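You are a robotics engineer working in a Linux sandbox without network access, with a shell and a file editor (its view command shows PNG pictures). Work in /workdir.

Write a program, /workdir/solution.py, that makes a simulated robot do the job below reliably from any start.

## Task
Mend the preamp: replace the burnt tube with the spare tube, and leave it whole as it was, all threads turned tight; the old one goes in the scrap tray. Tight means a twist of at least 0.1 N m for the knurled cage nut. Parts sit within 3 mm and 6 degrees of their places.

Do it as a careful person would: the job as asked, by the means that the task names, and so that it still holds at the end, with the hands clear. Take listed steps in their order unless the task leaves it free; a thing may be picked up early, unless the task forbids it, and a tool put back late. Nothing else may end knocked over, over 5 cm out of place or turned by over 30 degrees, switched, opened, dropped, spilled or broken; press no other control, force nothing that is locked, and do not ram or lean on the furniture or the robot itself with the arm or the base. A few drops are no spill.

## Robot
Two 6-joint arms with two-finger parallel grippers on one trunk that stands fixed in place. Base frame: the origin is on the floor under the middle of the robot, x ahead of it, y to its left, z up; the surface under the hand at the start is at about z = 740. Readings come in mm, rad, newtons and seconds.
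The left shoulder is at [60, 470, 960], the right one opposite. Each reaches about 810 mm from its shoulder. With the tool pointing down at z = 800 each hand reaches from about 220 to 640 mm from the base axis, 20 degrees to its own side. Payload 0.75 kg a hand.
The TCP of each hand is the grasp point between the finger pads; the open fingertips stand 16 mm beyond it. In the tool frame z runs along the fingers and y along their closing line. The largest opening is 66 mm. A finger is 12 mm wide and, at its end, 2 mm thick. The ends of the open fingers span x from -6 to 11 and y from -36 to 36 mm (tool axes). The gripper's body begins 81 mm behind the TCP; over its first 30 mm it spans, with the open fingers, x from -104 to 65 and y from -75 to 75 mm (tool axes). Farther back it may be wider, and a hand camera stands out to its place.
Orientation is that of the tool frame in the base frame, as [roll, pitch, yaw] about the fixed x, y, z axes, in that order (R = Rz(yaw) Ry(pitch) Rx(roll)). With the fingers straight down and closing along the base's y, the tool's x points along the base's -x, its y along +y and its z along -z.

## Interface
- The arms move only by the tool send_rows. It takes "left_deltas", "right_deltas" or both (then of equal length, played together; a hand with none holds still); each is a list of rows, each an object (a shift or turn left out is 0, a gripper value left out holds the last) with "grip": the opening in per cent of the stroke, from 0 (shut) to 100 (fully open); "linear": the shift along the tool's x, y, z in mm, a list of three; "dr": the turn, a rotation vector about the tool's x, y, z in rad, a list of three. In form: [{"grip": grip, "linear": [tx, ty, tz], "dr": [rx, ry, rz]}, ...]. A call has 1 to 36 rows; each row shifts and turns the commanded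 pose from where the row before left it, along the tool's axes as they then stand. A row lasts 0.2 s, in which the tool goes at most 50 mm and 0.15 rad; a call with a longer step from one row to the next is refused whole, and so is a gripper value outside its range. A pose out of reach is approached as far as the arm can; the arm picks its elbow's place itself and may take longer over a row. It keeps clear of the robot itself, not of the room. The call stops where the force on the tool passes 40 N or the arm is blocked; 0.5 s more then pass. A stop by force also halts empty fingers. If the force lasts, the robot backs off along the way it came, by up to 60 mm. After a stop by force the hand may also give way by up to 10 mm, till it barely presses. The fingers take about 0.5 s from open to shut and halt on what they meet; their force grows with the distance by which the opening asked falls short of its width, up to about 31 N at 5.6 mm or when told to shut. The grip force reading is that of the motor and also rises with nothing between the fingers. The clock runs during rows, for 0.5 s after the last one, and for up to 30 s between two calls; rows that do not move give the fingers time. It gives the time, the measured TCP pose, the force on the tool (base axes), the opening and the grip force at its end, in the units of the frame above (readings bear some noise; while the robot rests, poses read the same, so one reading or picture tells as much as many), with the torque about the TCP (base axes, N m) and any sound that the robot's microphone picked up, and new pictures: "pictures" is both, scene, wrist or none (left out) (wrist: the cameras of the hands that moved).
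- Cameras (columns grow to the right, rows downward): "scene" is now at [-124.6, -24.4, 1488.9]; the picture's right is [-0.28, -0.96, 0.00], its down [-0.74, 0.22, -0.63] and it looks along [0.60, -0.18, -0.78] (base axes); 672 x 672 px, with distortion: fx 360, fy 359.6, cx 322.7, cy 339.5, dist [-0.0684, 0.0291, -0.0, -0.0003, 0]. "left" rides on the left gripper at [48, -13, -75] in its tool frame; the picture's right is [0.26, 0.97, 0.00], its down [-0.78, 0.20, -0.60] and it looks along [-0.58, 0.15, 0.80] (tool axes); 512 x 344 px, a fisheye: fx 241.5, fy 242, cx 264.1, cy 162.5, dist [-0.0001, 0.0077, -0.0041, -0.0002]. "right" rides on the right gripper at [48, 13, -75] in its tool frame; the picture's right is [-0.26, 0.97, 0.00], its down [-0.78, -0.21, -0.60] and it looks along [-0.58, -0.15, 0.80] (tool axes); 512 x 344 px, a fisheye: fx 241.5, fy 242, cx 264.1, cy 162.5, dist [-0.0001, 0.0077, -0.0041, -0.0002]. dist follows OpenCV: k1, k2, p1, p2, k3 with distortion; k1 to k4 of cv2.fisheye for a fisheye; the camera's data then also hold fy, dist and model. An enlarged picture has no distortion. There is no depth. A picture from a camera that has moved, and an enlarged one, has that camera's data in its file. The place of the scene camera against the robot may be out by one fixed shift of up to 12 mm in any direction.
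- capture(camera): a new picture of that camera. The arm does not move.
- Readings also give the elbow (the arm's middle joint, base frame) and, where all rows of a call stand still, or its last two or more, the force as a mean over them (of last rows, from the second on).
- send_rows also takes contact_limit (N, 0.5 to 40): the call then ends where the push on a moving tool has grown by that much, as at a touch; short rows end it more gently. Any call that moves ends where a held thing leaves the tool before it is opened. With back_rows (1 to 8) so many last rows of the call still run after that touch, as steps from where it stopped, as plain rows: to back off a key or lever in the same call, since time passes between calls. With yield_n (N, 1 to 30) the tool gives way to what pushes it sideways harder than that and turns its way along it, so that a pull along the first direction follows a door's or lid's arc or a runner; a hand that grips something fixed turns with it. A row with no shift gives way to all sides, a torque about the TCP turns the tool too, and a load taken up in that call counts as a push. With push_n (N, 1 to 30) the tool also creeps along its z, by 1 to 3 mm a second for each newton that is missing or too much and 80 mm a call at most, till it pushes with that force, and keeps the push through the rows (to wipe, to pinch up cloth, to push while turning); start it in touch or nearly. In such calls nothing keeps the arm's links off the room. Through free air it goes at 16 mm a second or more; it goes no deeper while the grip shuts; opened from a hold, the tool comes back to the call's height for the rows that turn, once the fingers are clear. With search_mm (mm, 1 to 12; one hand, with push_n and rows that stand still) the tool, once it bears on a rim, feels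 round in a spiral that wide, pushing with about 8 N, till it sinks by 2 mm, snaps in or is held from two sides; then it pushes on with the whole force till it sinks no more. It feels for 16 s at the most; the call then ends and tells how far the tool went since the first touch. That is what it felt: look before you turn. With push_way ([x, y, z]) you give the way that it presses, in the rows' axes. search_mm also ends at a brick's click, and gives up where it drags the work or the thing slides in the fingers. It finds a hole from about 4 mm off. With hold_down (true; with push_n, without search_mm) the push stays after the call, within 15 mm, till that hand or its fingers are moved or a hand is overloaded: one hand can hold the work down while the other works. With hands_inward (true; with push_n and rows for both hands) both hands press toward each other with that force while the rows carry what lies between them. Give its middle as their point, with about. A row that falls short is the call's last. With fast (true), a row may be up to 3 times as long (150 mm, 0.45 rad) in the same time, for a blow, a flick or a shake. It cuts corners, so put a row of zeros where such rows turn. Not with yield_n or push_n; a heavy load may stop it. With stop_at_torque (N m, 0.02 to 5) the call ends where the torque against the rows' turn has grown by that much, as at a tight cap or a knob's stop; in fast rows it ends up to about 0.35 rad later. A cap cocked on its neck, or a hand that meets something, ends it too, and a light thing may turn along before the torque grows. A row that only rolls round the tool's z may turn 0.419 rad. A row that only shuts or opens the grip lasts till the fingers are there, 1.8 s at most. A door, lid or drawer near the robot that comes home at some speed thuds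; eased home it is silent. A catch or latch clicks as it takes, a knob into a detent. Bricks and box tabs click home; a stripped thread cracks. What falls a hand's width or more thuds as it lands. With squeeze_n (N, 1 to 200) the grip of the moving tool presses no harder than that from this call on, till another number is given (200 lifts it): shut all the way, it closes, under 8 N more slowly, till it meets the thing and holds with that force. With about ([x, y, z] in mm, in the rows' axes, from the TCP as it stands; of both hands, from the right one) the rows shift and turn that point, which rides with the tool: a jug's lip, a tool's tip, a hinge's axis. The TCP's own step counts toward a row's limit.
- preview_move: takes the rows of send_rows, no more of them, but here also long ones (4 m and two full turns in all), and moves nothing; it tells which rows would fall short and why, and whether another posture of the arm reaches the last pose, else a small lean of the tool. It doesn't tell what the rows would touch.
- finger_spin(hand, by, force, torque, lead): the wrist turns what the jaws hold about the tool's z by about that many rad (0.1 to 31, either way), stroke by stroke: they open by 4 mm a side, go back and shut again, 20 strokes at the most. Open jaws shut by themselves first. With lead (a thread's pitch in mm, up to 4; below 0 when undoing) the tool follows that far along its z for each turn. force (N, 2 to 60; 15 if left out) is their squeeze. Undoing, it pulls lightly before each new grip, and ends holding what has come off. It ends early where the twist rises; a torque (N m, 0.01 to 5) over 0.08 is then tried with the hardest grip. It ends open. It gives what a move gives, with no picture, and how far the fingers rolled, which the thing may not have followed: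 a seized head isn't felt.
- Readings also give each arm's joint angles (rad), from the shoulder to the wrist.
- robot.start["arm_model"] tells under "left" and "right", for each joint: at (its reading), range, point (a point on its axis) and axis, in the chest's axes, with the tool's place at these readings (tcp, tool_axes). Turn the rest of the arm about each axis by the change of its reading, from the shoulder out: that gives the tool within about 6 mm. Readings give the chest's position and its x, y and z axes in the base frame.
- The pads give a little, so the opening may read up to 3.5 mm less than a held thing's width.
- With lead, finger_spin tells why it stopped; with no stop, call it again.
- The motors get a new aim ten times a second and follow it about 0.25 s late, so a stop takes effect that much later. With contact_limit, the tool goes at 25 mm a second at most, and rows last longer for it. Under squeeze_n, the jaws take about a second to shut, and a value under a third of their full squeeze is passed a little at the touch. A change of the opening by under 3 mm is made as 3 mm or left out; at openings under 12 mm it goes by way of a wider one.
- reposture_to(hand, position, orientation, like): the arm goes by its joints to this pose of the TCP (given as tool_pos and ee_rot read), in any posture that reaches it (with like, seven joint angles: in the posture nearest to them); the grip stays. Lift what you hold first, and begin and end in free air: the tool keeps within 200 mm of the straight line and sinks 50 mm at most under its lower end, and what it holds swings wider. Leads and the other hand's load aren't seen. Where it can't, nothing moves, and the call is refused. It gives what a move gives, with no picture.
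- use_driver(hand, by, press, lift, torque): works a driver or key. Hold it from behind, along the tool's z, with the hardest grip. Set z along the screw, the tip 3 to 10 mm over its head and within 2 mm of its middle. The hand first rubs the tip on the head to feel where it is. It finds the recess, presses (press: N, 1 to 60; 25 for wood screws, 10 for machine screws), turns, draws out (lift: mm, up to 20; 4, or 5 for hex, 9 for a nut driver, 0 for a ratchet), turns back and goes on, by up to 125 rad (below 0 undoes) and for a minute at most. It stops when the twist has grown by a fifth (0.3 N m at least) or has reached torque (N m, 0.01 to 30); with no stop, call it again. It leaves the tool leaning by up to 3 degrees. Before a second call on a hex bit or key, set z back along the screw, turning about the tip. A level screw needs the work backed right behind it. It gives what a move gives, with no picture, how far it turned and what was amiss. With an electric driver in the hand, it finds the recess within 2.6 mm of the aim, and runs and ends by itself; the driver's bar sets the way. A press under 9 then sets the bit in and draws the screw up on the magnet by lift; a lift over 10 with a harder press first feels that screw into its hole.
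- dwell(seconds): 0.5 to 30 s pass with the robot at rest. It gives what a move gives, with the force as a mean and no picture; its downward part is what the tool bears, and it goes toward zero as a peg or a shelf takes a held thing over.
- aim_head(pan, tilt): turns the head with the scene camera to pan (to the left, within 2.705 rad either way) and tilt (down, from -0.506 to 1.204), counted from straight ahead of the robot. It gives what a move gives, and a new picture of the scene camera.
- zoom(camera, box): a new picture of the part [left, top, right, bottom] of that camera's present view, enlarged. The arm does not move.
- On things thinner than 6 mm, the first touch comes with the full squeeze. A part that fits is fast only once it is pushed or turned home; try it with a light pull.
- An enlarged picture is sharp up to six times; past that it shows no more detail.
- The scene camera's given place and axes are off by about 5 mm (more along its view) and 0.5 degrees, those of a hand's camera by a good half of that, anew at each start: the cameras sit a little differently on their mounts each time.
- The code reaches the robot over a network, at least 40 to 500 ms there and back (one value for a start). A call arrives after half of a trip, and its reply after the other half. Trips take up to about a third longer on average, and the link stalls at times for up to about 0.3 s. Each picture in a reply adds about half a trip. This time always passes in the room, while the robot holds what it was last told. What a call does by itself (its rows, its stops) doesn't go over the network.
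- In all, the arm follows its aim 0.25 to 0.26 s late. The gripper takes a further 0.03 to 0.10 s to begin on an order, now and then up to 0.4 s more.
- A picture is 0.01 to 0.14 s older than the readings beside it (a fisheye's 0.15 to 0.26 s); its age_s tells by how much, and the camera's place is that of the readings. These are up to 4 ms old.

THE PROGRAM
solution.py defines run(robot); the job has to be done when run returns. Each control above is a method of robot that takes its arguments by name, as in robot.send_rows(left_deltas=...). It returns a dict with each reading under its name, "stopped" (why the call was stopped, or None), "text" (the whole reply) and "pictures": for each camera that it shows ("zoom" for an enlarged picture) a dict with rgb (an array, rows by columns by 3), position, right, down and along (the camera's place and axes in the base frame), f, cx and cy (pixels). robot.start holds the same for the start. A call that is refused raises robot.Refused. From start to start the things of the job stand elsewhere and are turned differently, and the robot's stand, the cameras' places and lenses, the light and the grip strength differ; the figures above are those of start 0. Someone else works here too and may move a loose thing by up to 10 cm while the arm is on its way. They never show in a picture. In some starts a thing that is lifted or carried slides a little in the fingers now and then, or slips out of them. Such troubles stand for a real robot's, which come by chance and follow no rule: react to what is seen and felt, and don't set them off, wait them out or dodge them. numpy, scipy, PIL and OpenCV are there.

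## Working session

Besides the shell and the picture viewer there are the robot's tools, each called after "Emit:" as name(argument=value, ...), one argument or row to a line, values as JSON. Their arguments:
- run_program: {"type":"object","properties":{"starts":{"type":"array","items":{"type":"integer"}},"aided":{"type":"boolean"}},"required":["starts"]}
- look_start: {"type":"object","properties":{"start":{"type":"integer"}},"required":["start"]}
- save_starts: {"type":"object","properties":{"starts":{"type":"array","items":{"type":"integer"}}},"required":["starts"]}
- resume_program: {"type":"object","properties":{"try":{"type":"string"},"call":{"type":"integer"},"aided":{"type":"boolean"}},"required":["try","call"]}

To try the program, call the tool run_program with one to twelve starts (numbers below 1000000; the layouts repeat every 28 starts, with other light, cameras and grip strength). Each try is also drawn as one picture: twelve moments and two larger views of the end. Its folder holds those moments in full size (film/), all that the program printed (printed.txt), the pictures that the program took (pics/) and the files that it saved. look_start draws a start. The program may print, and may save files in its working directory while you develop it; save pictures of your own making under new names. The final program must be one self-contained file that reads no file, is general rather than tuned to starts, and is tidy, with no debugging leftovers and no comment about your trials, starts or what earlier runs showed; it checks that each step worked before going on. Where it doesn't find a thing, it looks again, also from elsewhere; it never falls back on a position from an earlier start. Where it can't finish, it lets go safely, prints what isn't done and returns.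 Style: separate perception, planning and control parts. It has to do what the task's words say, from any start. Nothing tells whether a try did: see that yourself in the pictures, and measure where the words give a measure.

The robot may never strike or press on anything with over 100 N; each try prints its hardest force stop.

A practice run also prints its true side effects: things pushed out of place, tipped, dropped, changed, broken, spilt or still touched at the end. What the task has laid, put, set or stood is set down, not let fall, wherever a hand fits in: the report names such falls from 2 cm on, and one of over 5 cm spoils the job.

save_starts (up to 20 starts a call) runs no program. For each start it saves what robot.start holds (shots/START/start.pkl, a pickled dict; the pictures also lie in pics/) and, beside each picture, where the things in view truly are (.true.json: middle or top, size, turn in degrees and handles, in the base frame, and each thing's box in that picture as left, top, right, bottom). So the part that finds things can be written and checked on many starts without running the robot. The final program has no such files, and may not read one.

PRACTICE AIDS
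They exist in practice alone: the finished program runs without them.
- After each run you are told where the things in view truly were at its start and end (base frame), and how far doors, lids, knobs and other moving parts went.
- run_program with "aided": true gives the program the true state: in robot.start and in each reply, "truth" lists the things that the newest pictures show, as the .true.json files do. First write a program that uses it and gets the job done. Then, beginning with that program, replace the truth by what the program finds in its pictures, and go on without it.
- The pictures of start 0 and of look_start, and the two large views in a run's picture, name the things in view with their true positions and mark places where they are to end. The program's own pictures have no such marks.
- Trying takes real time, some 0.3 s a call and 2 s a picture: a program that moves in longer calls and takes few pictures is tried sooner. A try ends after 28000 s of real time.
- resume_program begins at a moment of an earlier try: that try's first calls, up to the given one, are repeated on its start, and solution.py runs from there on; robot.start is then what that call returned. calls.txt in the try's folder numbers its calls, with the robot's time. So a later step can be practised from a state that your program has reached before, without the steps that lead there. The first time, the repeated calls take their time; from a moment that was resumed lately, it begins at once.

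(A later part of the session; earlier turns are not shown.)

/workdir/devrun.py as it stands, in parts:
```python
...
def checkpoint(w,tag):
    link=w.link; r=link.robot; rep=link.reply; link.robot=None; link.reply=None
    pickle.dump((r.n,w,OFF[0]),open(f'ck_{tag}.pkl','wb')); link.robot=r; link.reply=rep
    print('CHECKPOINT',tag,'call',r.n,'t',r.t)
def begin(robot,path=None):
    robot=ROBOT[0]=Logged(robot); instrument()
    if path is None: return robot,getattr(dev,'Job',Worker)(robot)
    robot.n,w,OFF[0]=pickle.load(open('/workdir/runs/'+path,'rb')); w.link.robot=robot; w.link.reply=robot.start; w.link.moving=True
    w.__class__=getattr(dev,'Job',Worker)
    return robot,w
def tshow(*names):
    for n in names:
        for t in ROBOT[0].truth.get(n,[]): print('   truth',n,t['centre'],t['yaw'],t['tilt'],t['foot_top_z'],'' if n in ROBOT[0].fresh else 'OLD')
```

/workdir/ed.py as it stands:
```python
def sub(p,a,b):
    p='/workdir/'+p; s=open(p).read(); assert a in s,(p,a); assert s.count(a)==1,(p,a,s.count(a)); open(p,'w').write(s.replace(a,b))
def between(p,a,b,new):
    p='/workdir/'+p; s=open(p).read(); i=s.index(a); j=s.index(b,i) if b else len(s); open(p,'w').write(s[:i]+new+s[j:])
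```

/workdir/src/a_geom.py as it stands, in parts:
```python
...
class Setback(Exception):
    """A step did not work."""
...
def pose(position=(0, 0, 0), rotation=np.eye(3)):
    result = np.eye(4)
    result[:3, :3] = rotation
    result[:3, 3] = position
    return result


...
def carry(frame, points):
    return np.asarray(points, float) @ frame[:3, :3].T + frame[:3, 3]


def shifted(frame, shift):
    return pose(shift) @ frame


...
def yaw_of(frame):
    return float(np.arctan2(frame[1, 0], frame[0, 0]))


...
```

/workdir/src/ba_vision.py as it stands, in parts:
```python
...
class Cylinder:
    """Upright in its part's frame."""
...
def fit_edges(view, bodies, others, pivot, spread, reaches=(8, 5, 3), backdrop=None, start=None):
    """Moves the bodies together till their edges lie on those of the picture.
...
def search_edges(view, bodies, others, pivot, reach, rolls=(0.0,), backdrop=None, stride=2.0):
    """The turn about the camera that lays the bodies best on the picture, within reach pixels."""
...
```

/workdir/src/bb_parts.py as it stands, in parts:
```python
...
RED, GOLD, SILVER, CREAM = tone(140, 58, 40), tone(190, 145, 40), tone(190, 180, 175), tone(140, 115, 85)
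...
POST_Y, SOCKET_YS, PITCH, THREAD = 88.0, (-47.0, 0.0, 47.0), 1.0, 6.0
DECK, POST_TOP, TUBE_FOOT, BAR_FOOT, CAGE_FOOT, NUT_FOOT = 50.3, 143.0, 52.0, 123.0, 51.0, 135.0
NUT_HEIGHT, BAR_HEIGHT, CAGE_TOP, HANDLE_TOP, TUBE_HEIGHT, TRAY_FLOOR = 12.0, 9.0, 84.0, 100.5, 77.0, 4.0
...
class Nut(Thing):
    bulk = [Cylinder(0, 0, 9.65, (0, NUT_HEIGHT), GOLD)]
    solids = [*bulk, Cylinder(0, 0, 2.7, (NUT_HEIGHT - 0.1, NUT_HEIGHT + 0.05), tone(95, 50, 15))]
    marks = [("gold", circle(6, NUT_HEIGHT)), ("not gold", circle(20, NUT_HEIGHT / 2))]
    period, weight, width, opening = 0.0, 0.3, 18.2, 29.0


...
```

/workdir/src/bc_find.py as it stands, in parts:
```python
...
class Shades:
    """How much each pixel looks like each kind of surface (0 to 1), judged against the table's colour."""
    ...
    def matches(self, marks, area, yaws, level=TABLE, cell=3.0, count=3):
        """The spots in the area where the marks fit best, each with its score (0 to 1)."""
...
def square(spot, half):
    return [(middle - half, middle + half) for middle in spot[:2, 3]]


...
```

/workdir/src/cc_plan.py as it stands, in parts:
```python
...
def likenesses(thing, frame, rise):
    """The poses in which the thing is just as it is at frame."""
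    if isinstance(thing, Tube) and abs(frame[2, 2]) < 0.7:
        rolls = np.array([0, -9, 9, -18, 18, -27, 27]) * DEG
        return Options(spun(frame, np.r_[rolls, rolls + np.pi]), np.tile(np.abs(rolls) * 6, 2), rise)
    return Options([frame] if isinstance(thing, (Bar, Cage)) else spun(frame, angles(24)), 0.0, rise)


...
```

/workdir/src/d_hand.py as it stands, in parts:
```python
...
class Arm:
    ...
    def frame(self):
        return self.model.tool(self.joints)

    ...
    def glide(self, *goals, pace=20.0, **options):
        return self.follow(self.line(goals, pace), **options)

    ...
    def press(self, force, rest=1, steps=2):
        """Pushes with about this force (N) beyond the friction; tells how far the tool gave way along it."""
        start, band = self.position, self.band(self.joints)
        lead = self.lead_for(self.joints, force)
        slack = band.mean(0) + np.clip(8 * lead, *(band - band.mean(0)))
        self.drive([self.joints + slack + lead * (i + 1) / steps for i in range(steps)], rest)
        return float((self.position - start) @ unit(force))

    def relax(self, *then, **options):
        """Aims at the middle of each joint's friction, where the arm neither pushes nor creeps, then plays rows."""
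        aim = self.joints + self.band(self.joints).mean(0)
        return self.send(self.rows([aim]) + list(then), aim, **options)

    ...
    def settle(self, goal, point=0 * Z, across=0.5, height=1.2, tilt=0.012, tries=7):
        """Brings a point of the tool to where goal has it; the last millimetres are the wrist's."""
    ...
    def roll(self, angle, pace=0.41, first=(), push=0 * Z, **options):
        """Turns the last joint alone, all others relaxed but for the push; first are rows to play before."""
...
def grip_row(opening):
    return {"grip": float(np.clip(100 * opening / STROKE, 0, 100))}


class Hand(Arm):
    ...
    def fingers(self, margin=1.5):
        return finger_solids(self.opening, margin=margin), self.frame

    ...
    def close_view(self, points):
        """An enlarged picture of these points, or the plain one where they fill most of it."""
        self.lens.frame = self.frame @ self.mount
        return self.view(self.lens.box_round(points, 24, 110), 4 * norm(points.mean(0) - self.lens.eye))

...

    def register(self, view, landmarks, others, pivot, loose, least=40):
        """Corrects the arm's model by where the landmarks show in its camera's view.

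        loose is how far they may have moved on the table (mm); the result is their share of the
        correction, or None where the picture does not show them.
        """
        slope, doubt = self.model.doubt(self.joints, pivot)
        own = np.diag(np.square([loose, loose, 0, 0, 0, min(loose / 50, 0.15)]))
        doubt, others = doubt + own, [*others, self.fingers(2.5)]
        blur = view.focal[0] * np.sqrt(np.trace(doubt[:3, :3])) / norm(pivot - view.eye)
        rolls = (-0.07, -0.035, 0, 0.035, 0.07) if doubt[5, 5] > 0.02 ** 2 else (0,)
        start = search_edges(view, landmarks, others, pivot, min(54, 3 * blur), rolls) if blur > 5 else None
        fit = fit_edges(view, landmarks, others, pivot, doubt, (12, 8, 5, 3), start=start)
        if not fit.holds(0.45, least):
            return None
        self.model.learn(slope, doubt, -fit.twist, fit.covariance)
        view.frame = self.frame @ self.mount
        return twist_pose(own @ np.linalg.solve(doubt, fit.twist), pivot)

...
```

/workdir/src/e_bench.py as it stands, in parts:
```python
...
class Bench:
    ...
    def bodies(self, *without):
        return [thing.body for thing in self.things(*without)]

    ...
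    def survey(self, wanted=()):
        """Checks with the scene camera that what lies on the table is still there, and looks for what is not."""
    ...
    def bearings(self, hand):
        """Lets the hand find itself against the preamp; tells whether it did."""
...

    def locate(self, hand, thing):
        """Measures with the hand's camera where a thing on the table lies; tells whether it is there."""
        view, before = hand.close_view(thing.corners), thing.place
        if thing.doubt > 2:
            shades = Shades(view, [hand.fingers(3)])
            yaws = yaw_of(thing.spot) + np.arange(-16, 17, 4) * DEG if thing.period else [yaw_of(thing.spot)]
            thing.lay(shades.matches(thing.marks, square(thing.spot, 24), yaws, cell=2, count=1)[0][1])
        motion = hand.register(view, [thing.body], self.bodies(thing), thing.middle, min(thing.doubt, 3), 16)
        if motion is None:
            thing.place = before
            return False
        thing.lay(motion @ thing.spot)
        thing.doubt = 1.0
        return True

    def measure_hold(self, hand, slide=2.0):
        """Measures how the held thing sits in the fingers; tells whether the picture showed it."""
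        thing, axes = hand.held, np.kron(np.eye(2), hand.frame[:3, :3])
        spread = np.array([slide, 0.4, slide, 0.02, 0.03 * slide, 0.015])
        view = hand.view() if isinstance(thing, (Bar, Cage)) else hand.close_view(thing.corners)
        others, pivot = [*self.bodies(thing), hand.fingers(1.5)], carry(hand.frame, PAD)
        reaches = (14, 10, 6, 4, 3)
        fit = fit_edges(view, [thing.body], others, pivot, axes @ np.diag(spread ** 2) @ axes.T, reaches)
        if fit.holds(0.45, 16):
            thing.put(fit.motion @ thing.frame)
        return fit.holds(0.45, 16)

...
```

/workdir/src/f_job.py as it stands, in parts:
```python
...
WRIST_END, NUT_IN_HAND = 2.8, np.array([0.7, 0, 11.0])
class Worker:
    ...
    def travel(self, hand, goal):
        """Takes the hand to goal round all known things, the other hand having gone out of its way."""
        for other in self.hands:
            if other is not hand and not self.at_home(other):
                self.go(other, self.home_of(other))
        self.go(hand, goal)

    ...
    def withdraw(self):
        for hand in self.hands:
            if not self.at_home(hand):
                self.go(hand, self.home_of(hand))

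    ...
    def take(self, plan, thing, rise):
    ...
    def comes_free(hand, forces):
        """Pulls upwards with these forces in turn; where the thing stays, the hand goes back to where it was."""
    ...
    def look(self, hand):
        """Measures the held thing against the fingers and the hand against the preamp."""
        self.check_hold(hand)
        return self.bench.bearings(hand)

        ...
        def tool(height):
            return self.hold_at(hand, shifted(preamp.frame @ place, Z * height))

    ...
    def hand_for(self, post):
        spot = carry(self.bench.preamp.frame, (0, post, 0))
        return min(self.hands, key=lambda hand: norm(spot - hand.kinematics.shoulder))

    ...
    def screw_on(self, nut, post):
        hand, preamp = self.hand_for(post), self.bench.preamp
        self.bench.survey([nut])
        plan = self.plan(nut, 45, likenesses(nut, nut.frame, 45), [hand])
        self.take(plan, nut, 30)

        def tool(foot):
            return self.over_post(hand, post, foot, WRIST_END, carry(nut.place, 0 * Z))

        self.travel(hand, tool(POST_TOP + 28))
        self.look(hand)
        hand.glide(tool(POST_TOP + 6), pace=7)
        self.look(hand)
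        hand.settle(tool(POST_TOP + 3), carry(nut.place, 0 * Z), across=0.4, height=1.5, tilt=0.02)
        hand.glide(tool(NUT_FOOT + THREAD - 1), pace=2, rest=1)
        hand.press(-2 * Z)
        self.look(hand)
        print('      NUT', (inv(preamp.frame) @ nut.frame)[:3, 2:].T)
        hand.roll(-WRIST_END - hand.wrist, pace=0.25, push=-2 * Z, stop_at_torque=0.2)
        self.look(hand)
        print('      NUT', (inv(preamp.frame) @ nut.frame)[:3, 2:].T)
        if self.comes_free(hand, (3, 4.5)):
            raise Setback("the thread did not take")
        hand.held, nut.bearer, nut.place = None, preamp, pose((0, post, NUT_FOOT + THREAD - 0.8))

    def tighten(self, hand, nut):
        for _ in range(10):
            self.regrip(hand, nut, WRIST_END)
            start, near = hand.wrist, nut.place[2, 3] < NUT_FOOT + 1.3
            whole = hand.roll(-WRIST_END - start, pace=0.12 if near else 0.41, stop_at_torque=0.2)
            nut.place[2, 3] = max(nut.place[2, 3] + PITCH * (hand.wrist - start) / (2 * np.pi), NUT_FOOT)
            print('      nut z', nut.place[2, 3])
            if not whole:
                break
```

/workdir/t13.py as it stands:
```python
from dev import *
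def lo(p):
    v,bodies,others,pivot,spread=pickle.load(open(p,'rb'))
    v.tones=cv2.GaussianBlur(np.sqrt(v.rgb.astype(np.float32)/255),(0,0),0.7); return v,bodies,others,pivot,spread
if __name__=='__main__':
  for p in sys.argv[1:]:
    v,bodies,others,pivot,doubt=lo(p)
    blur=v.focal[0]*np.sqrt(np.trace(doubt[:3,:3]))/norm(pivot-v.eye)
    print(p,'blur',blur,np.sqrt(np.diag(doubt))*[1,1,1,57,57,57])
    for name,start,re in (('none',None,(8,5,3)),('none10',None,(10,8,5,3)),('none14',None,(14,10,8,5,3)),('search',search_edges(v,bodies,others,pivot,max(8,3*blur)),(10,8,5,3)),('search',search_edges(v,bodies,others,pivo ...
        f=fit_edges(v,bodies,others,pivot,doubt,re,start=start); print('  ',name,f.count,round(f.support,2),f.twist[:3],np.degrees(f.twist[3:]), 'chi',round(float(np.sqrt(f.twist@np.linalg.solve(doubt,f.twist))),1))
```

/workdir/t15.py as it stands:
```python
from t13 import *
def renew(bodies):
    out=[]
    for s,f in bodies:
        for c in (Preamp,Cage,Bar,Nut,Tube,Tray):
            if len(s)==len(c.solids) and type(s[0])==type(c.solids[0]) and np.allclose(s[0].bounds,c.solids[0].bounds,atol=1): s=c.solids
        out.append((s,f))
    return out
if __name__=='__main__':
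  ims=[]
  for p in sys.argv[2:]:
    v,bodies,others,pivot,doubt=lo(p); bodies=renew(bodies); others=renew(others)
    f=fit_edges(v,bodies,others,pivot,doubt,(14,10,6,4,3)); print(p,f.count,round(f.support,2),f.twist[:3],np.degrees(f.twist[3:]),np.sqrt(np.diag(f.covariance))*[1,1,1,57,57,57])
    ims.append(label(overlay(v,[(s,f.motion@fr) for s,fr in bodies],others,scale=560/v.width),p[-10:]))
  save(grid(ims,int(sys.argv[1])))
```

View /workdir/pics/m.png

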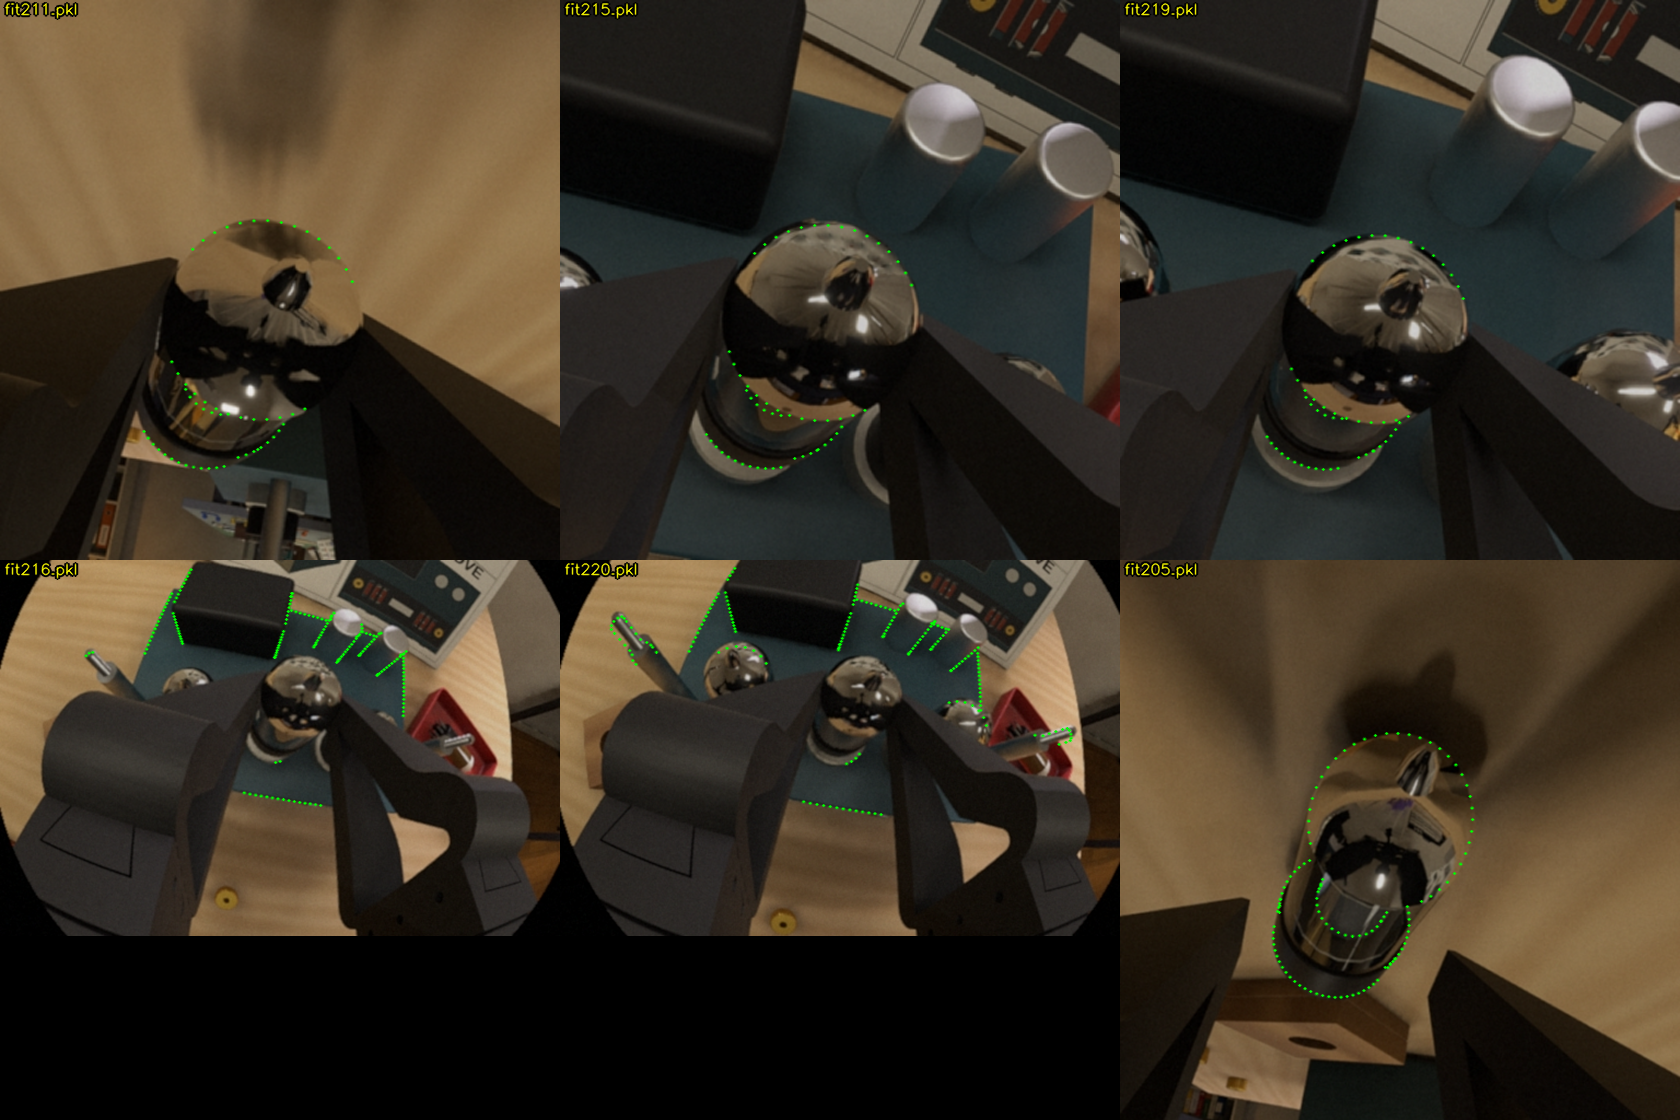

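```bash
cd /workdir; python - <<'E'
from ed import *
between('src/e_bench.py','''    def locate(self, hand, thing):''','''    def measure_hold(''','''    def locate(self, hand, thing):
        """Measures with the hand's camera where a thing on the table lies; tells whether it is there."""
        view, before, others = hand.close_view(thing.corners), thing.place, self.bodies(thing)
        if thing.doubt > 2:
            yaws = yaw_of(thing.spot) + (np.arange(-16, 17, 4) * DEG if thing.period else np.zeros(1))
            marked = Shades(view, [hand.fingers(3)]).matches(thing.marks, square(thing.spot, 24), yaws, cell=2, count=1)
            guesses, scene = [], [*others, hand.fingers(2.5)]
            for spot in (thing.spot, marked[0][1]):
                thing.lay(spot)
                start = search_edges(view, [thing.body], scene, thing.middle, 16)
                fit = fit_edges(view, [thing.body], scene, thing.middle, (8, 8, 2, 0.01, 0.01, 0.1), (16, 10, 6, 4), start=start)
                guesses.append((fit.support * fit.count ** 0.3, fit.motion @ thing.spot))
            thing.lay(max(guesses, key=lambda guess: guess[0])[1])
            thing.doubt = 8.0
        motion = hand.register(view, [thing.body], others, thing.middle, thing.doubt, least=16, widest=0)
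        if motion is None:
            thing.place = before
            return False
        thing.lay(motion @ thing.spot)
        thing.doubt = 1.0
        return True

''')
sub('src/d_hand.py','loose, least=40):','loose, least=40, widest=54):')
sub('src/d_hand.py','''min(54, 3 * blur), rolls) if blur > 5 else None''','''min(widest, 3 * blur), rolls) if min(widest, blur) > 5 else None''')
E
cat > solution.py <<'E'
import sys; sys.path.insert(0,'/workdir')
from devrun import *
def run(robot):
    robot,w=begin(robot,'024_start2/ck_plugged.pkl'); b=w.bench
    for part,foot,rise,entry,forces in ((b.bar,BAR_FOOT,45,20,(2,4)),(b.cage,CAGE_FOOT,105,10,(4,6))):
        w.withdraw(); b.survey([part])
        seat=likenesses(part,b.preamp.frame@pose(Z*foot),rise)
        plan=w.plan(part,45,seat); w.take(plan,part,45); checkpoint(w,'held'+part.name[-3:])
        w.seat(plan.hand,seat,entry,forces); checkpoint(w,'on'+part.name[-3:])
E
```

```text
(no output)
```

Emit:
resume_program(
  try="024_start2",
  call=235,
  aided=true,
)

```text
start 2: the program ran to its end; ended at 507 s after 88 calls; force stops 0; side effects: none; picture: runs/025_start2/film.png
truly, at the start (base frame, mm): clamp bar middle [457.0, 60.0, 868.0], turned -90.0 degrees; tube cage middle [457.0, 60.0, 841.0], turned -90.0 degrees; left tube middle [457.0, 107.0, 830.0], turned -90.0 degrees; spare tube middle [441.0, 367.0, 754.0], turned 161.0 degrees; right tube middle [457.0, 13.0, 830.0], turned -90.0 degrees; knurled cage nut middle [457.0, 148.0, 881.0], turned -90.0 degrees; knurled cage nut middle [457.0, -28.0, 881.0], turned -90.0 degrees; burnt tube middle [457.0, 60.0, 830.0], turned -90.0 degrees; scrap tray top [490.0, -153.0, 744.0], turned -123.0 degrees; tube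 stand middle [424.0, 235.0, 749.0], turned -60.0 degrees; scrap tray middle [490.0, -153.0, 753.0], turned -123.0 degrees; tube preamp middle [495.0, 60.0, 811.0], turned -90.0 degrees
truly, at the end (base frame, mm): clamp bar middle [456.0, 59.0, 868.0], turned -90.0 degrees; tube cage middle [456.0, 59.0, 841.0], turned -90.0 degrees; left tube middle [457.0, 107.0, 830.0], turned -90.0 degrees; spare tube middle [457.0, 60.0, 830.0], turned 155.0 degrees; right tube middle [457.0, 13.0, 830.0], turned -90.0 degrees; knurled cage nut middle [322.0, 70.0, 746.0], turned -167.0 degrees; knurled cage nut middle [324.0, -81.0, 746.0], turned -122.0 degrees; burnt tube middle [493.0, -146.0, 758.0], turned 148.0 degrees; scrap tray top [490.0, -152.0, 744.0], turned -123.0 degrees; tube preamp middle [495.0, 60.0, 811.0], turned -90.0 degrees; tube stand middle [424.0, 235.0, 749.0], turned -60.0 degrees; scrap tray middle [490.0, -152.0, 753.0], turned -123.0 degrees; preamp leaflet middle [736.0, 49.0, 873.0], turned -103.0 degrees
register n=272 s=0.88 [-0.3 -1.1 -0.5] [ 0.1  0.1 -0. ]
  #289 t468 locate True [cage: est-true [-8.3 -0.2  0.2] tilt 0.0/0 yaw 60.5/-29.0 true [626.0, 512.0, 790.0]]
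  #290 t470 glide True miss [-0.8  1.3  0. ] [ 0.  -0.1  0.1] F [2.  1.1 8. ]
  #293 t473 settle [-0.8 -0.8  0.5] [-0.3  0.1 -0. ]
  #295 t476 glide True miss [1.  0.9 1.1] [-0.1 -0.2  0.5] F [ -0.9  -0.4 -11.4]
   fit#297 measure_hold n=157 s=0.93 [0.1 0.2 0.2] [-0.2  0.1  0. ]
  #297 t478 measure_hold True open 13.7 [cage: est-true [-7.9 -0.3 -0.4] tilt 0.3/1 yaw 60.1/-30.0 true [625.0, 511.0, 836.0]]
CHECKPOINT heldage call 297 t 477.5
  #298 t483 go left [456.  75. 995.] miss [-0.9  0.4 -3.3] [ 0.3 -0.  -0.1] q [0.66 0.55 1.07 0.41 1.25 2.08]
   fit#300 measure_hold n=157 s=0.88 [ 0.  -0.1 -0.2] [ 0.   0.5 -0.1]
  #300 t484 measure_hold True open 13.7 [cage: est-true [0.7 2.3 0.2] tilt 0.6/0 yaw -0.0/-90.0 true [457.0, 57.0, 948.0]]
   fit#301 register n=146 s=0.71 [ 1.5  1.8 -0.3] [ 0.3 -0.2  0.4]
  #303 t486 settle [-0.6  0.5  4. ] [ 0.   0.1 -0.3]
  #304 t490 glide True miss [ 0.1 -2.2 -1.6] [-0.3 -0.3 -0.2] F [ 2.5 -2.4  4.1]
   fit#306 measure_hold n=157 s=0.61 [ 0.  -0.2 -0.2] [ 0.2  0.2 -0.1]
  #306 t491 measure_hold True open 13.7 [cage: est-true [-1.4  0.8  1.2] tilt 0.8/1 yaw 0.2/-90.0 true [458.0, 62.0, 857.0]]
   fit#307 register n=111 s=0.46 [-0.6 -0.2  0.1] [-0.   0.  -0.1]
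  #312 t496 settle [-0.  -0.2  0.5] [ 0.2  0.1 -0.1]
  #313 t498 glide True miss [ 0.3  0.9 -1.6] [0.  0.3 0.3] F [ 2.9 -0.8  3. ]
  #314 t499 press [-0. -0. -4.] -> 1.0 open 13.7 F [-1.6 -0.1  8.4]
      height [-0.66 -0.63  0.63 -0.   -0.   -0.  ]
  #315 t500 press [-0. -0. -6.] -> -0.0 open 13.7 F [-2.   1.1 12.3]
      height [-0.69 -0.61  0.66 -0.01  0.   -0.  ]
   fit#318 measure_hold n=170 s=0.78 [0.  0.2 0.2] [0.3 0.  0.1]
  #318 t502 measure_hold True open 13.7 [cage: est-true [-0.4  0.8  1.1] tilt 0.1/1 yaw 0.0/-90.0 true [457.0, 59.0, 841.0]]
   fit#319 register n=114 s=0.51 [-0.1 -0.1  0.5] [0.  0.1 0.1]
      SEAT [-0.64 -0.34  0.29 -0.    0.   -0.  ]
  #321 t506 glide True miss [ 2.  -0.7  3.1] [-0.2 -0.6  0.2] F [ 0.2  0.5 -7.9]
   fit#323 register n=116 s=0.69 [ 0.7  0.6 -0.2] [ 0.2 -0.1 -0. ]
   fit#323 measure_seat n=374 s=0.80 [-0.7 -0.1  0.2] [ 0.3  0.6 -0.2]
  #323 t507 measure_seat [-0.7 -0.1  0.2] [ 0.3  0.6 -0.2] [cage: est-true [1.3 1.2 0.2] tilt 0.0/0 yaw 0.1/-90.0 true [456.0, 59.0, 841.0]]
      SEAT after [-0.67 -0.09  0.22  0.01  0.01 -0.  ]
CHECKPOINT onage call 323 t 506.7
```

```bash
cd /workdir; sed -n 1,58p runs/025_start2/printed.txt | grep -v "glide" | cut -c1-170
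cat > solution.py <<'E'
import sys; sys.path.insert(0,'/workdir')
from devrun import *
def run(robot):
    robot,w=begin(robot,'025_start2/ck_onage.pkl'); b=w.bench
    for nut,post in zip(b.nuts,(-POST_Y,POST_Y)):
        w.withdraw()
        w.screw_on(nut,post); checkpoint(w,'start'+nut.name[0])
        hand=w.hand_for(post)
        w.tighten(hand,nut); checkpoint(w,'tight'+nut.name[0])
        hand.relax(grip_row(nut.opening)); hand.glide(shifted(hand.frame,Z*40),pace=12); b.bearings(hand); tshow('knurled cage nut')
E
```

```text
  #236 t404 go left [ 250.  550. 1080.] miss [ 1.8 -0.3 -1.8] [-0.2  0.4  0. ] q [-0.35 -0.46  1.92 -0.04  1.71 -0.41]
   fit#239 search n=261 s=0.54 [10.7  0.7  0. ] [ 0.  -0.   2.7]
  #239 t405 search scrap tray True 
   fit#240 search n=155 s=0.85 [3.3 2.3 0. ] [-0.  -0.   0.8]
  #240 t405 search cage True [cage: est-true [ 2.8 -0.2  0.2] tilt 0.0/0 yaw 60.8/-29.0 true [626.0, 512.0, 790.0]]
  #240 t405 plan l 0.2: [290. 250. 756.] lean 20 az -90 camup e2.0 r-0.3 -> [456.  74. 879.] lean 20 az 90 camup e1.2 r0.3
  #242 t411 go left [290. 250. 811.] miss [ 1.  -0.8  0.6] [ 0.1 -0.2 -0.1] q [ 0.91  0.4   1.96 -0.28  1.1  -0.56]
   fit#244 locate n=217 s=0.67 [-1.7  5.1  1.4] [0.1 0.  0.3]
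   fit#244 locate n=217 s=0.67 [-1.7  3.1  1.4] [ 0.  -0.   0.3]
   fit#244 register n=217 s=0.68 [ 0. -0.  1.] [-0. -0.  0.]
  #244 t412 locate True [clamp bar: est-true [-2.2 -1.3  0.5] tilt 0.0/0 yaw -179.6/91.0 true [292.0, 253.0, 744.0]]
   fit#247 register n=235 s=0.71 [-0.5  0.   0.5] [0.  0.  0.1]
  #247 t415 locate True [clamp bar: est-true [-2.5 -1.3  0.5] tilt 0.0/0 yaw -179.5/91.0 true [292.0, 253.0, 744.0]]
  #250 t419 settle [-0.6  0.6 -1. ] [-0.5 -0.3  0.2]
   fit#254 measure_hold n=214 s=0.69 [-0.1 -0.1  1. ] [-0.9  0.5  0.1]
  #254 t423 measure_hold True open 23.0 [clamp bar: est-true [-2.3 -0.4 -0.3] tilt 1.2/1 yaw -179.5/91.0 true [292.0, 252.0, 790.0]]
CHECKPOINT heldbar call 254 t 423.2
  #255 t431 go left [456.  74. 924.] miss [ 0.3 -0.7  3.7] [-0.5  0.1 -0.1] q [0.71 0.66 1.09 0.27 1.21 2.13]
   fit#257 measure_hold n=211 s=0.77 [ 0.  -0.   0.1] [-0.1 -0.5  0. ]
  #257 t432 measure_hold True open 23.0 [clamp bar: est-true [ 1.7  1.2 -0.1] tilt 0.6/0 yaw -0.1/-90.0 true [456.0, 59.0, 909.0]]
   fit#258 register n=84 s=0.67 [ 1.7  1.2 -0.2] [ 0.1 -0.2  0.2]
   fit#261 measure_hold n=209 s=0.75 [-0.   0.1  0.1] [-0.2 -0.4  0. ]
  #261 t435 measure_hold True open 23.0 [clamp bar: est-true [-0.5 -0.1  1.1] tilt 0.6/1 yaw -0.2/-90.0 true [457.0, 61.0, 890.0]]
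   fit#262 register n=67 s=0.67 [-0.2  0.2 -0.3] [0. 0. 0.]
  #266 t439 settle [-0.3 -0.   0.6] [-0.   0.1  0.2]
  #268 t443 press [-0. -0. -2.] -> 0.1 open 23.0 F [11.6 -7.9 12.9]
      height [-0.08 -1.33  1.39  0.    0.    0.  ]
  #269 t444 press [-0. -0. -4.] -> -0.0 open 23.0 F [ 7.5 -7.2 15. ]
      height [-0.25 -1.24  1.43  0.    0.    0.  ]
   fit#272 measure_hold n=197 s=0.79 [-0.1  0.2  0.7] [-0.1 -0.2 -0.1]
  #272 t446 measure_hold True open 23.0 [clamp bar: est-true [-0.2  0.3  1.5] tilt 0.2/1 yaw -0.1/-90.0 true [457.0, 59.0, 868.0]]
   fit#273 register n=77 s=0.67 [ 0.1 -0.1 -0.1] [-0.  -0.   0.1]
      SEAT [-0.59 -0.83  2.05 -0.   -0.    0.  ]
   fit#277 register n=165 s=0.75 [0.4 0.4 0.5] [ 0.1 -0.   0.1]
   fit#277 measure_seat n=208 s=0.73 [-0.4 -0.7  1. ] [0.1 0.1 0.1]
  #277 t451 measure_seat [-0.4 -0.7  1. ] [0.1 0.1 0.1] [clamp bar: est-true [ 1.3  1.2 -0.5] tilt 0.0/0 yaw -0.2/-90.0 true [456.0, 59.0, 868.0]]
      SEAT after [-0.36 -0.68  1.01  0.    0.    0.  ]
CHECKPOINT onbar call 277 t 450.6
  #278 t455 go left [ 250.  550. 1080.] miss [-1.5 -0.  -0.8] [-0.2  0.6  0. ] q [-0.35 -0.46  1.92 -0.03  1.7  -0.4 ]
   fit#281 search n=261 s=0.54 [10.6  0.7  0. ] [ 0.  -0.  -3.3]
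  #281 t456 search scrap tray True 
   fit#282 search n=155 s=0.85 [5.4 1.5 0. ] [-0.   0.   0.8]
  #282 t456 search cage True [cage: est-true [ 3.  -0.1  0.2] tilt 0.0/0 yaw 60.8/-29.0 true [626.0, 512.0, 790.0]]
  #282 t456 plan l 0.6: [622. 524. 839.] lean 30 az 151 camup e1.4 r0.5 -> [456.  75. 890.] lean 30 az 90 camup e1.3 r0.5
  #284 t464 go left [622. 524. 894.] miss [0.9 1.1 4.7] [-0.  -0.7  0.3] q [-0.17  0.61  1.34  0.42  0.88  2.15]
   fit#286 locate n=383 s=0.87 [-11.8   0.4  -0.8] [ 0.6  0.6 -0.3]
   fit#286 locate n=383 s=0.87 [ 2.2  2.4 -0.8] [ 0.6  0.6 -0.3]
   fit#286 register n=374 s=0.86 [ 0.5 -0.7 -0.7] [0.2 0.3 0. ]
  #286 t466 locate True [cage: est-true [-8.3  0.1  0.2] tilt 0.0/0 yaw 60.6/-29.0 true [626.0, 512.0, 790.0]]
   fit#289 register n=272 s=0.88 [-0.3 -1.1 -0.5] [ 0.1  0.1 -0. ]
  #289 t468 locate True [cage: est-true [-8.3 -0.2  0.2] tilt 0.0/0 yaw 60.5/-29.0 true [626.0, 512.0, 790.0]]
```

Emit:
resume_program(
  try="025_start2",
  call=323,
  aided=true,
)

```text
start 2: the program crashed; ended at 557 s after 37 calls; force stops 0; side effects: pa nut1 is still touched; picture: runs/026_start2/film.png
truly, at the start (base frame, mm): clamp bar middle [457.0, 60.0, 868.0], turned -90.0 degrees; tube cage middle [457.0, 60.0, 841.0], turned -90.0 degrees; left tube middle [457.0, 107.0, 830.0], turned -90.0 degrees; spare tube middle [441.0, 367.0, 754.0], turned 161.0 degrees; right tube middle [457.0, 13.0, 830.0], turned -90.0 degrees; knurled cage nut middle [457.0, 148.0, 881.0], turned -90.0 degrees; knurled cage nut middle [457.0, -28.0, 881.0], turned -90.0 degrees; burnt tube middle [457.0, 60.0, 830.0], turned -90.0 degrees; scrap tray top [490.0, -153.0, 744.0], turned -123.0 degrees; tube stand middle [424.0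, 235.0, 749.0], turned -60.0 degrees; scrap tray middle [490.0, -153.0, 753.0], turned -123.0 degrees; tube preamp middle [495.0, 60.0, 811.0], turned -90.0 degrees
truly, at the end (base frame, mm): clamp bar middle [456.0, 59.0, 868.0], turned -90.0 degrees; tube cage middle [456.0, 59.0, 841.0], turned -90.0 degrees; left tube middle [457.0, 107.0, 830.0], turned -90.0 degrees; spare tube middle [457.0, 60.0, 830.0], turned 155.0 degrees; right tube middle [457.0, 13.0, 830.0], turned -90.0 degrees; knurled cage nut middle [322.0, 70.0, 746.0], turned -167.0 degrees; knurled cage nut middle [459.0, -26.0, 901.0], turned 66.0 degrees; burnt tube middle [493.0, -146.0, 758.0], turned 148.0 degrees; scrap tray top [490.0, -152.0, 744.0], turned -123.0 degrees; tube preamp middle [495.0, 60.0, 811.0], turned -90.0 degrees; scrap tray middle [490.0, -152.0, 753.0], turned -123.0 degrees; preamp leaflet middle [736.0, 49.0, 873.0], turned -103.0 degrees; tube stand middle [424.0, 235.0, 749.0], turned -60.0 degrees; purple t-shirt middle [492.0, 734.0, 766.0], its own corners (two of the hem, then the upper outer ends) [[510.0, 726.0, 741.0], [476.0, 785.0, 741.0], [454.0, 821.0, 745.0], [558.0, 661.0, 741.0]], the middle of its top edge [492.0, 849.0, 741.0], 24% lying open
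 [ 0.7 -2.3 -1.7] [-0.3  0.1 -0.3] F [ 1.2  0.9 -8.1]
   fit#340 measure_hold n=56 s=0.50 [ 1.1  1.5 -2.8] [-2.2  0.8 -0. ]
  #340 t529 measure_hold True open 18.5 [right nut: est-true [ 1.4  6.8 -3. ] tilt 2.0/0 yaw 59.9/-121.0 true [323.0, -79.0, 778.0]]
  #341 t536 go right [454. -22. 930.] miss [ 0.3 -1.   0.8] [ 0.5 -0.1  0. ] q [ 0.81  0.81  0.74  0.06  1.44 -2.8 ]
   fit#343 measure_hold n=55 s=0.71 [-0.1  0.1 -0.1] [-0.3  0.6  0. ]
  #343 t536 measure_hold True open 18.5 [right nut: est-true [-1.9 -0.6 -2.9] tilt 11.2/9 yaw -153.8/25.0 true [458.0, -27.0, 919.0]]
   fit#344 register n=440 s=0.81 [-0.9 -0.8  0.6] [0.2 0.  0.1]
  #345 t538 glide True miss [0.6 0.  3. ] [ 0.2 -0.2 -0.2] F [ -9.9 -10.2   0.1]
   fit#347 measure_hold n=58 s=0.93 [0.2 0.  0.4] [-0.   0.5  0.1]
  #347 t539 measure_hold True open 18.5 [right nut: est-true [-0.8  0.4 -2.9] tilt 8.7/7 yaw -153.7/25.0 true [457.0, -29.0, 895.0]]
   fit#348 register n=300 s=0.87 [-0.2 -0.4 -0.2] [ 0.  -0.   0.1]
  #350 t542 settle [ 0.  -0.1  0.5] [ 0.2 -0.1  0.2]
  #351 t543 glide True miss [ 0.1 -0.8  0.6] [-0.  -0.  -0.1] F [4.2 4.  5.7]
  #352 t545 press [-0. -0. -2.] -> 1.1 open 18.5 F [-12.8 -15.5   0.3]
   fit#354 measure_hold n=58 s=0.92 [ 0.  0. -0.] [-0.2  0.3  0. ]
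  #354 t546 measure_hold True open 18.5 [right nut: est-true [-0.3  1.  -2.8] tilt 8.0/6 yaw -153.7/26.0 true [457.0, -29.0, 887.0]]
   fit#355 register n=284 s=0.87 [ 0.1 -0.2 -0.2] [ 0.  -0.   0.1]
      NUT [[ -0.09  -0.1    0.99]
 [ -0.37 -87.31 138.47]]
  #356 t554 roll -5.61 -> -2.79 open 18.5 T -0.02 pos [454.38 -21.68 897.37]
   fit#358 measure_hold n=57 s=0.89 [-0.1 -0.2  0.1] [ 0.7 -0.6 -0. ]
  #358 t555 measure_hold True open 18.5 [right nut: est-true [-0.5 -0.1 -2.3] tilt 8.8/8 yaw -113.8/65.0 true [457.0, -29.0, 887.0]]
   fit#359 register n=261 s=0.72 [-0.8 -0.1  0.4] [ 0.2 -0.   0.1]
      NUT [[ -0.09  -0.12   0.99]
 [  0.15 -88.13 138.82]]
  #360 t557 press [0. 0. 3.] -> 14.0 open 18.5 F [-0.2 -0.5 -7.2]
Traceback (most recent call last):
  File "solution.py", line 7, in run
    w.screw_on(nut,post); checkpoint(w,'start'+nut.name[0])
    ~~~~~~~~~~^^^^^^^^^^
  File "/workdir/src/f_job.py", line 274, in screw_on
    raise Setback("the thread did not take")
dev.Setback: the thread did not take
```

```bash
cd /workdir; sed -n 1,20p runs/026_start2/printed.txt | cut -c1-170;  python t15.py 3 runs/026_start2/fit{333,335,340,347,354,355}.pkl 2>&1 | tail -7; ls runs/026_start2/*.pkl
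```

```text
  #324 t511 go left [ 250.  550. 1080.] miss [-0.7  0.2 -0.9] [-0.2  0.4 -0.3] q [-0.34 -0.46  1.92 -0.04  1.71 -0.39]
   fit#327 search n=261 s=0.51 [10.7 -0.3  0. ] [ 0.  -0.   2.6]
  #327 t512 search scrap tray True 
  #327 t512 plan r 0.0: [321. -71. 756.] lean 0 az -180 camdn e1.6 r0.1 -> [321. -71. 756.] lean 0 az -180 camdn e1.6 r0.1
  #329 t518 go right [321. -71. 811.] miss [1.3 2.2 2. ] [-0.  -0.4  0.4] q [ 0.94  0.59  1.57  0.07  1.   -0.11]
   fit#331 locate n=93 s=0.60 [1.9 4.2 1.1] [-0.4  0.2  0. ]
   fit#331 locate n=93 s=0.61 [-0.1  2.2  1.1] [-0.4  0.2  0. ]
   fit#331 register n=94 s=0.59 [0.1 0.1 1. ] [-0.1  0.1  0. ]
  #331 t520 locate True [right nut: est-true [0.5 5.7 0. ] tilt 0.0/0 yaw 59.6/-122.0 true [324.0, -81.0, 746.0]]
  #332 t521 glide True miss [-0.2 -0.3  0.4] [ 0.   0.1 -0.1] F [ -7.  -12.2   4.4]
   fit#334 register n=93 s=0.59 [-0.3 -0.4  0.7] [-0.1  0.1 -0. ]
  #334 t522 locate True [right nut: est-true [0.5 5.7 0. ] tilt 0.0/0 yaw 59.6/-122.0 true [324.0, -81.0, 746.0]]
  #335 t524 glide True miss [0.5 0.5 1.3] [ 0.4 -0.1 -0.3] F [-2.1 -2.8  5.1]
  #336 t525 settle [-0.1 -0.4  0.2] [-0.  -0.1  0.4]
  #338 t528 glide True miss [ 0.7 -2.3 -1.7] [-0.3  0.1 -0.3] F [ 1.2  0.9 -8.1]
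   fit#340 measure_hold n=56 s=0.50 [ 1.1  1.5 -2.8] [-2.2  0.8 -0. ]
  #340 t529 measure_hold True open 18.5 [right nut: est-true [ 1.4  6.8 -3. ] tilt 2.0/0 yaw 59.9/-121.0 true [323.0, -79.0, 778.0]]
  #341 t536 go right [454. -22. 930.] miss [ 0.3 -1.   0.8] [ 0.5 -0.1  0. ] q [ 0.81  0.81  0.74  0.06  1.44 -2.8 ]
   fit#343 measure_hold n=55 s=0.71 [-0.1  0.1 -0.1] [-0.3  0.6  0. ]
  #343 t536 measure_hold True open 18.5 [right nut: est-true [-1.9 -0.6 -2.9] tilt 11.2/9 yaw -153.8/25.0 true [458.0, -27.0, 919.0]]
  File "/workdir/t15.py", line 12, in <module>
    v,bodies,others,pivot,doubt=lo(p); bodies=renew(bodies); others=renew(others)
                                ~~^^^
  File "/workdir/t13.py", line 3, in lo
    v,bodies,others,pivot,spread=pickle.load(open(p,'rb'))
                                             ~~~~^^^^^^^^
FileNotFoundError: [Errno 2] No such file or directory: 'runs/026_start2/fit333.pkl'
runs/026_start2/fit327.pkl
runs/026_start2/fit331.pkl
runs/026_start2/fit334.pkl
runs/026_start2/fit340.pkl
runs/026_start2/fit343.pkl
runs/026_start2/fit344.pkl
runs/026_start2/fit347.pkl
runs/026_start2/fit348.pkl
runs/026_start2/fit354.pkl
runs/026_start2/fit355.pkl
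runs/026_start2/fit358.pkl
runs/026_start2/fit359.pkl
```

```bash
cd /workdir; python t15.py 3 runs/026_start2/fit{331,334,340,347,354,355}.pkl 2>&1 | tail -7
```

```text
runs/026_start2/fit331.pkl 94 0.6 [0.07 0.07 1.05] [-0.14  0.09  0.01] [0.25 0.26 0.83 0.34 0.32 8.55]
runs/026_start2/fit334.pkl 93 0.58 [-0.3  -0.43  0.7 ] [-0.11  0.08 -0.01] [0.22 0.21 0.64 0.32 0.3  1.17]
runs/026_start2/fit340.pkl 56 0.5 [ 1.1   1.48 -2.83] [-2.16  0.78 -0.01] [0.35 0.34 0.69 1.89 1.5  0.85]
runs/026_start2/fit347.pkl 58 0.93 [0.17 0.04 0.42] [-0.04  0.54  0.06] [0.35 0.12 0.65 0.99 1.21 0.85]
runs/026_start2/fit354.pkl 58 0.92 [ 0.    0.04 -0.02] [-0.15  0.35  0.01] [0.35 0.11 0.65 0.98 1.21 0.85]
runs/026_start2/fit355.pkl 284 0.87 [ 0.06 -0.18 -0.22] [ 0.01 -0.04  0.09] [0.29 0.21 0.3  0.14 0.27 0.19]
```

View /workdir/pics/m.png

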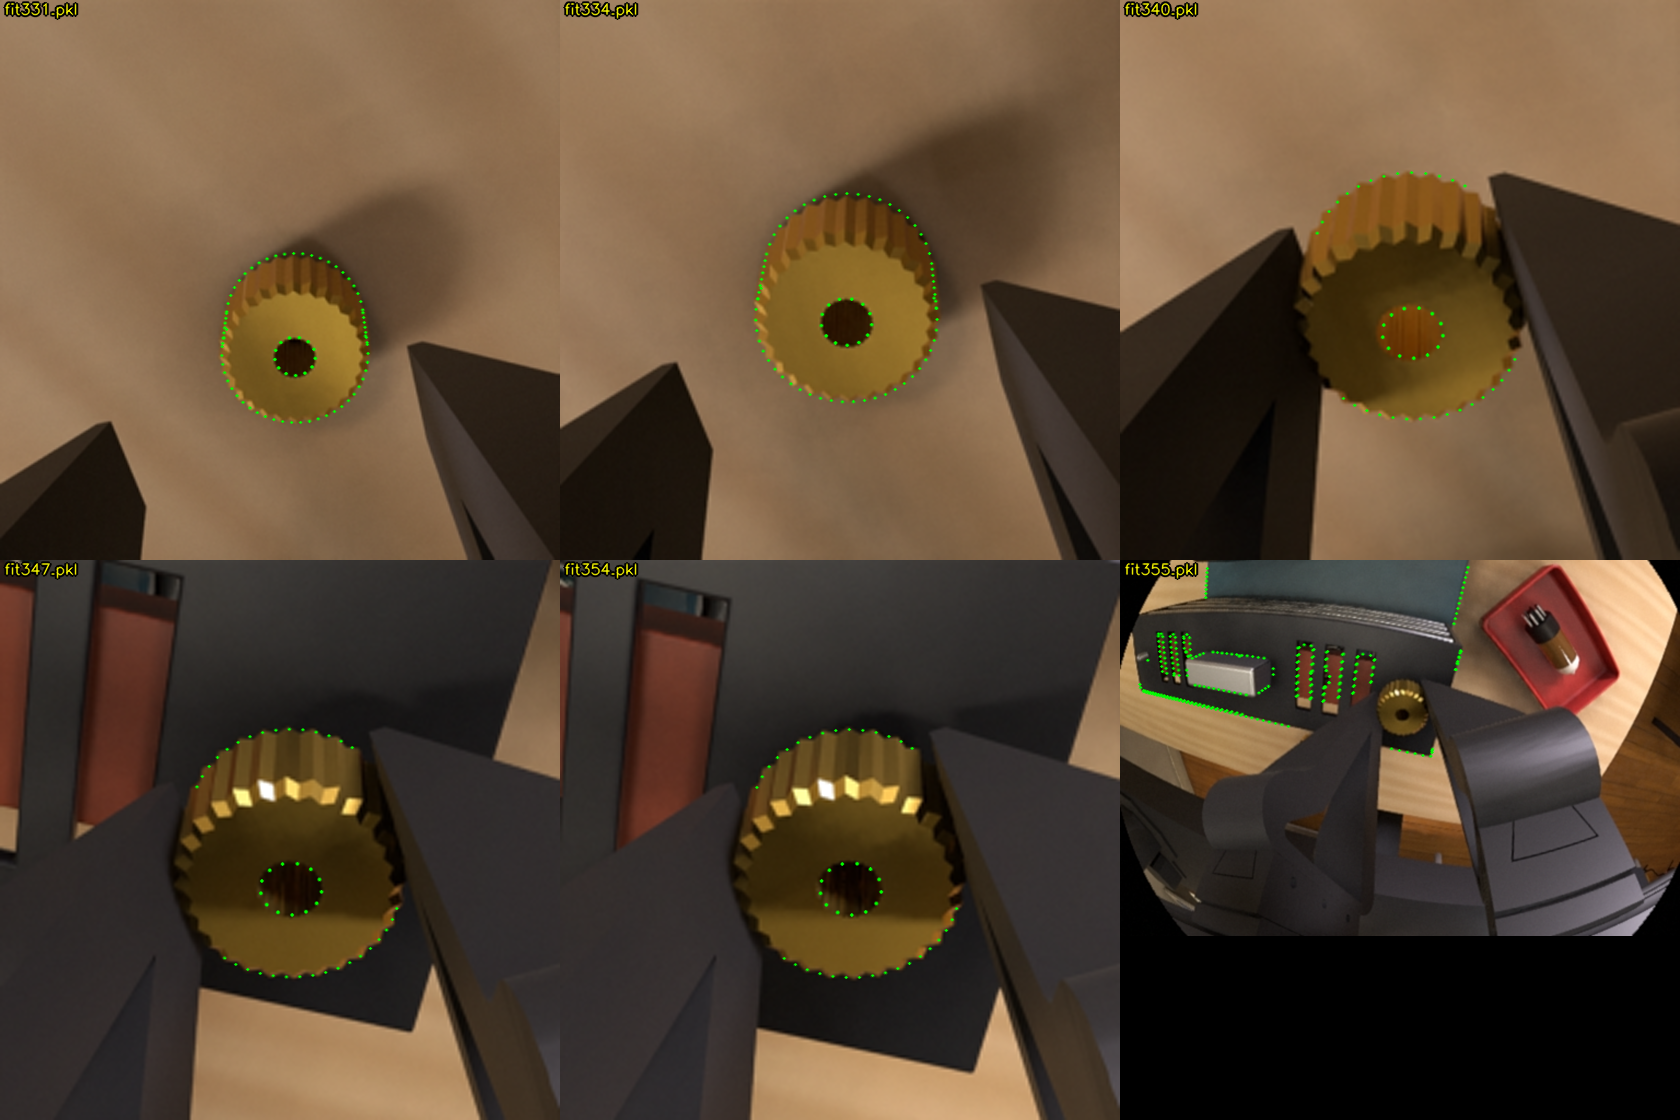

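```bash
cd /workdir; python - <<'E'
from ed import *
sub('src/bb_parts.py','Cylinder(0, 0, 9.65, (0, NUT_HEIGHT), GOLD)','Cylinder(0, 0, 9.7, (0, NUT_HEIGHT), GOLD, 0.7)')
between('src/f_job.py','''        self.travel(hand, tool(POST_TOP + 28))''','''    def tighten(''','''        self.travel(hand, tool(POST_TOP + 28))
        self.look(hand)
        for push in (3, 5, 8):
            hand.glide(tool(POST_TOP + 6), pace=7)
            self.look(hand)
            hand.settle(tool(POST_TOP + 3), carry(nut.place, 0 * Z), across=0.4, height=1.5, tilt=0.02)
            hand.glide(tool(NUT_FOOT + THREAD - 2), pace=2, rest=1)
            hand.press(-push * Z)
            self.look(hand)
            print('      NUT', (inv(preamp.frame) @ nut.frame)[:3, 2:].T)
            hand.roll(-WRIST_END - hand.wrist, pace=0.25, push=-push * Z, stop_at_torque=0.2)
            self.look(hand)
            print('      NUT', (inv(preamp.frame) @ nut.frame)[:3, 2:].T)
            if not self.comes_free(hand, (3, 4.5)):
                break
            hand.roll(WRIST_END - hand.wrist)
        else:
            raise Setback("the thread did not take")
        hand.held, nut.bearer, nut.place = None, preamp, pose((0, post, NUT_FOOT + THREAD - 0.8))

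''')
E
cat > solution.py <<'E'
import sys; sys.path.insert(0,'/workdir')
from devrun import *
def run(robot):
    robot,w=begin(robot,'025_start2/ck_onage.pkl'); b=w.bench
    for nut,post in list(zip(b.nuts,(-POST_Y,POST_Y)))[::-1]:
        w.withdraw()
        w.screw_on(nut,post); checkpoint(w,'start'+nut.name[0])
        hand=w.hand_for(post)
        w.tighten(hand,nut); checkpoint(w,'tight'+nut.name[0])
        hand.relax(grip_row(nut.opening)); hand.glide(shifted(hand.frame,Z*40),pace=12); b.bearings(hand); tshow('knurled cage nut')
E
```

```text
(no output)
```

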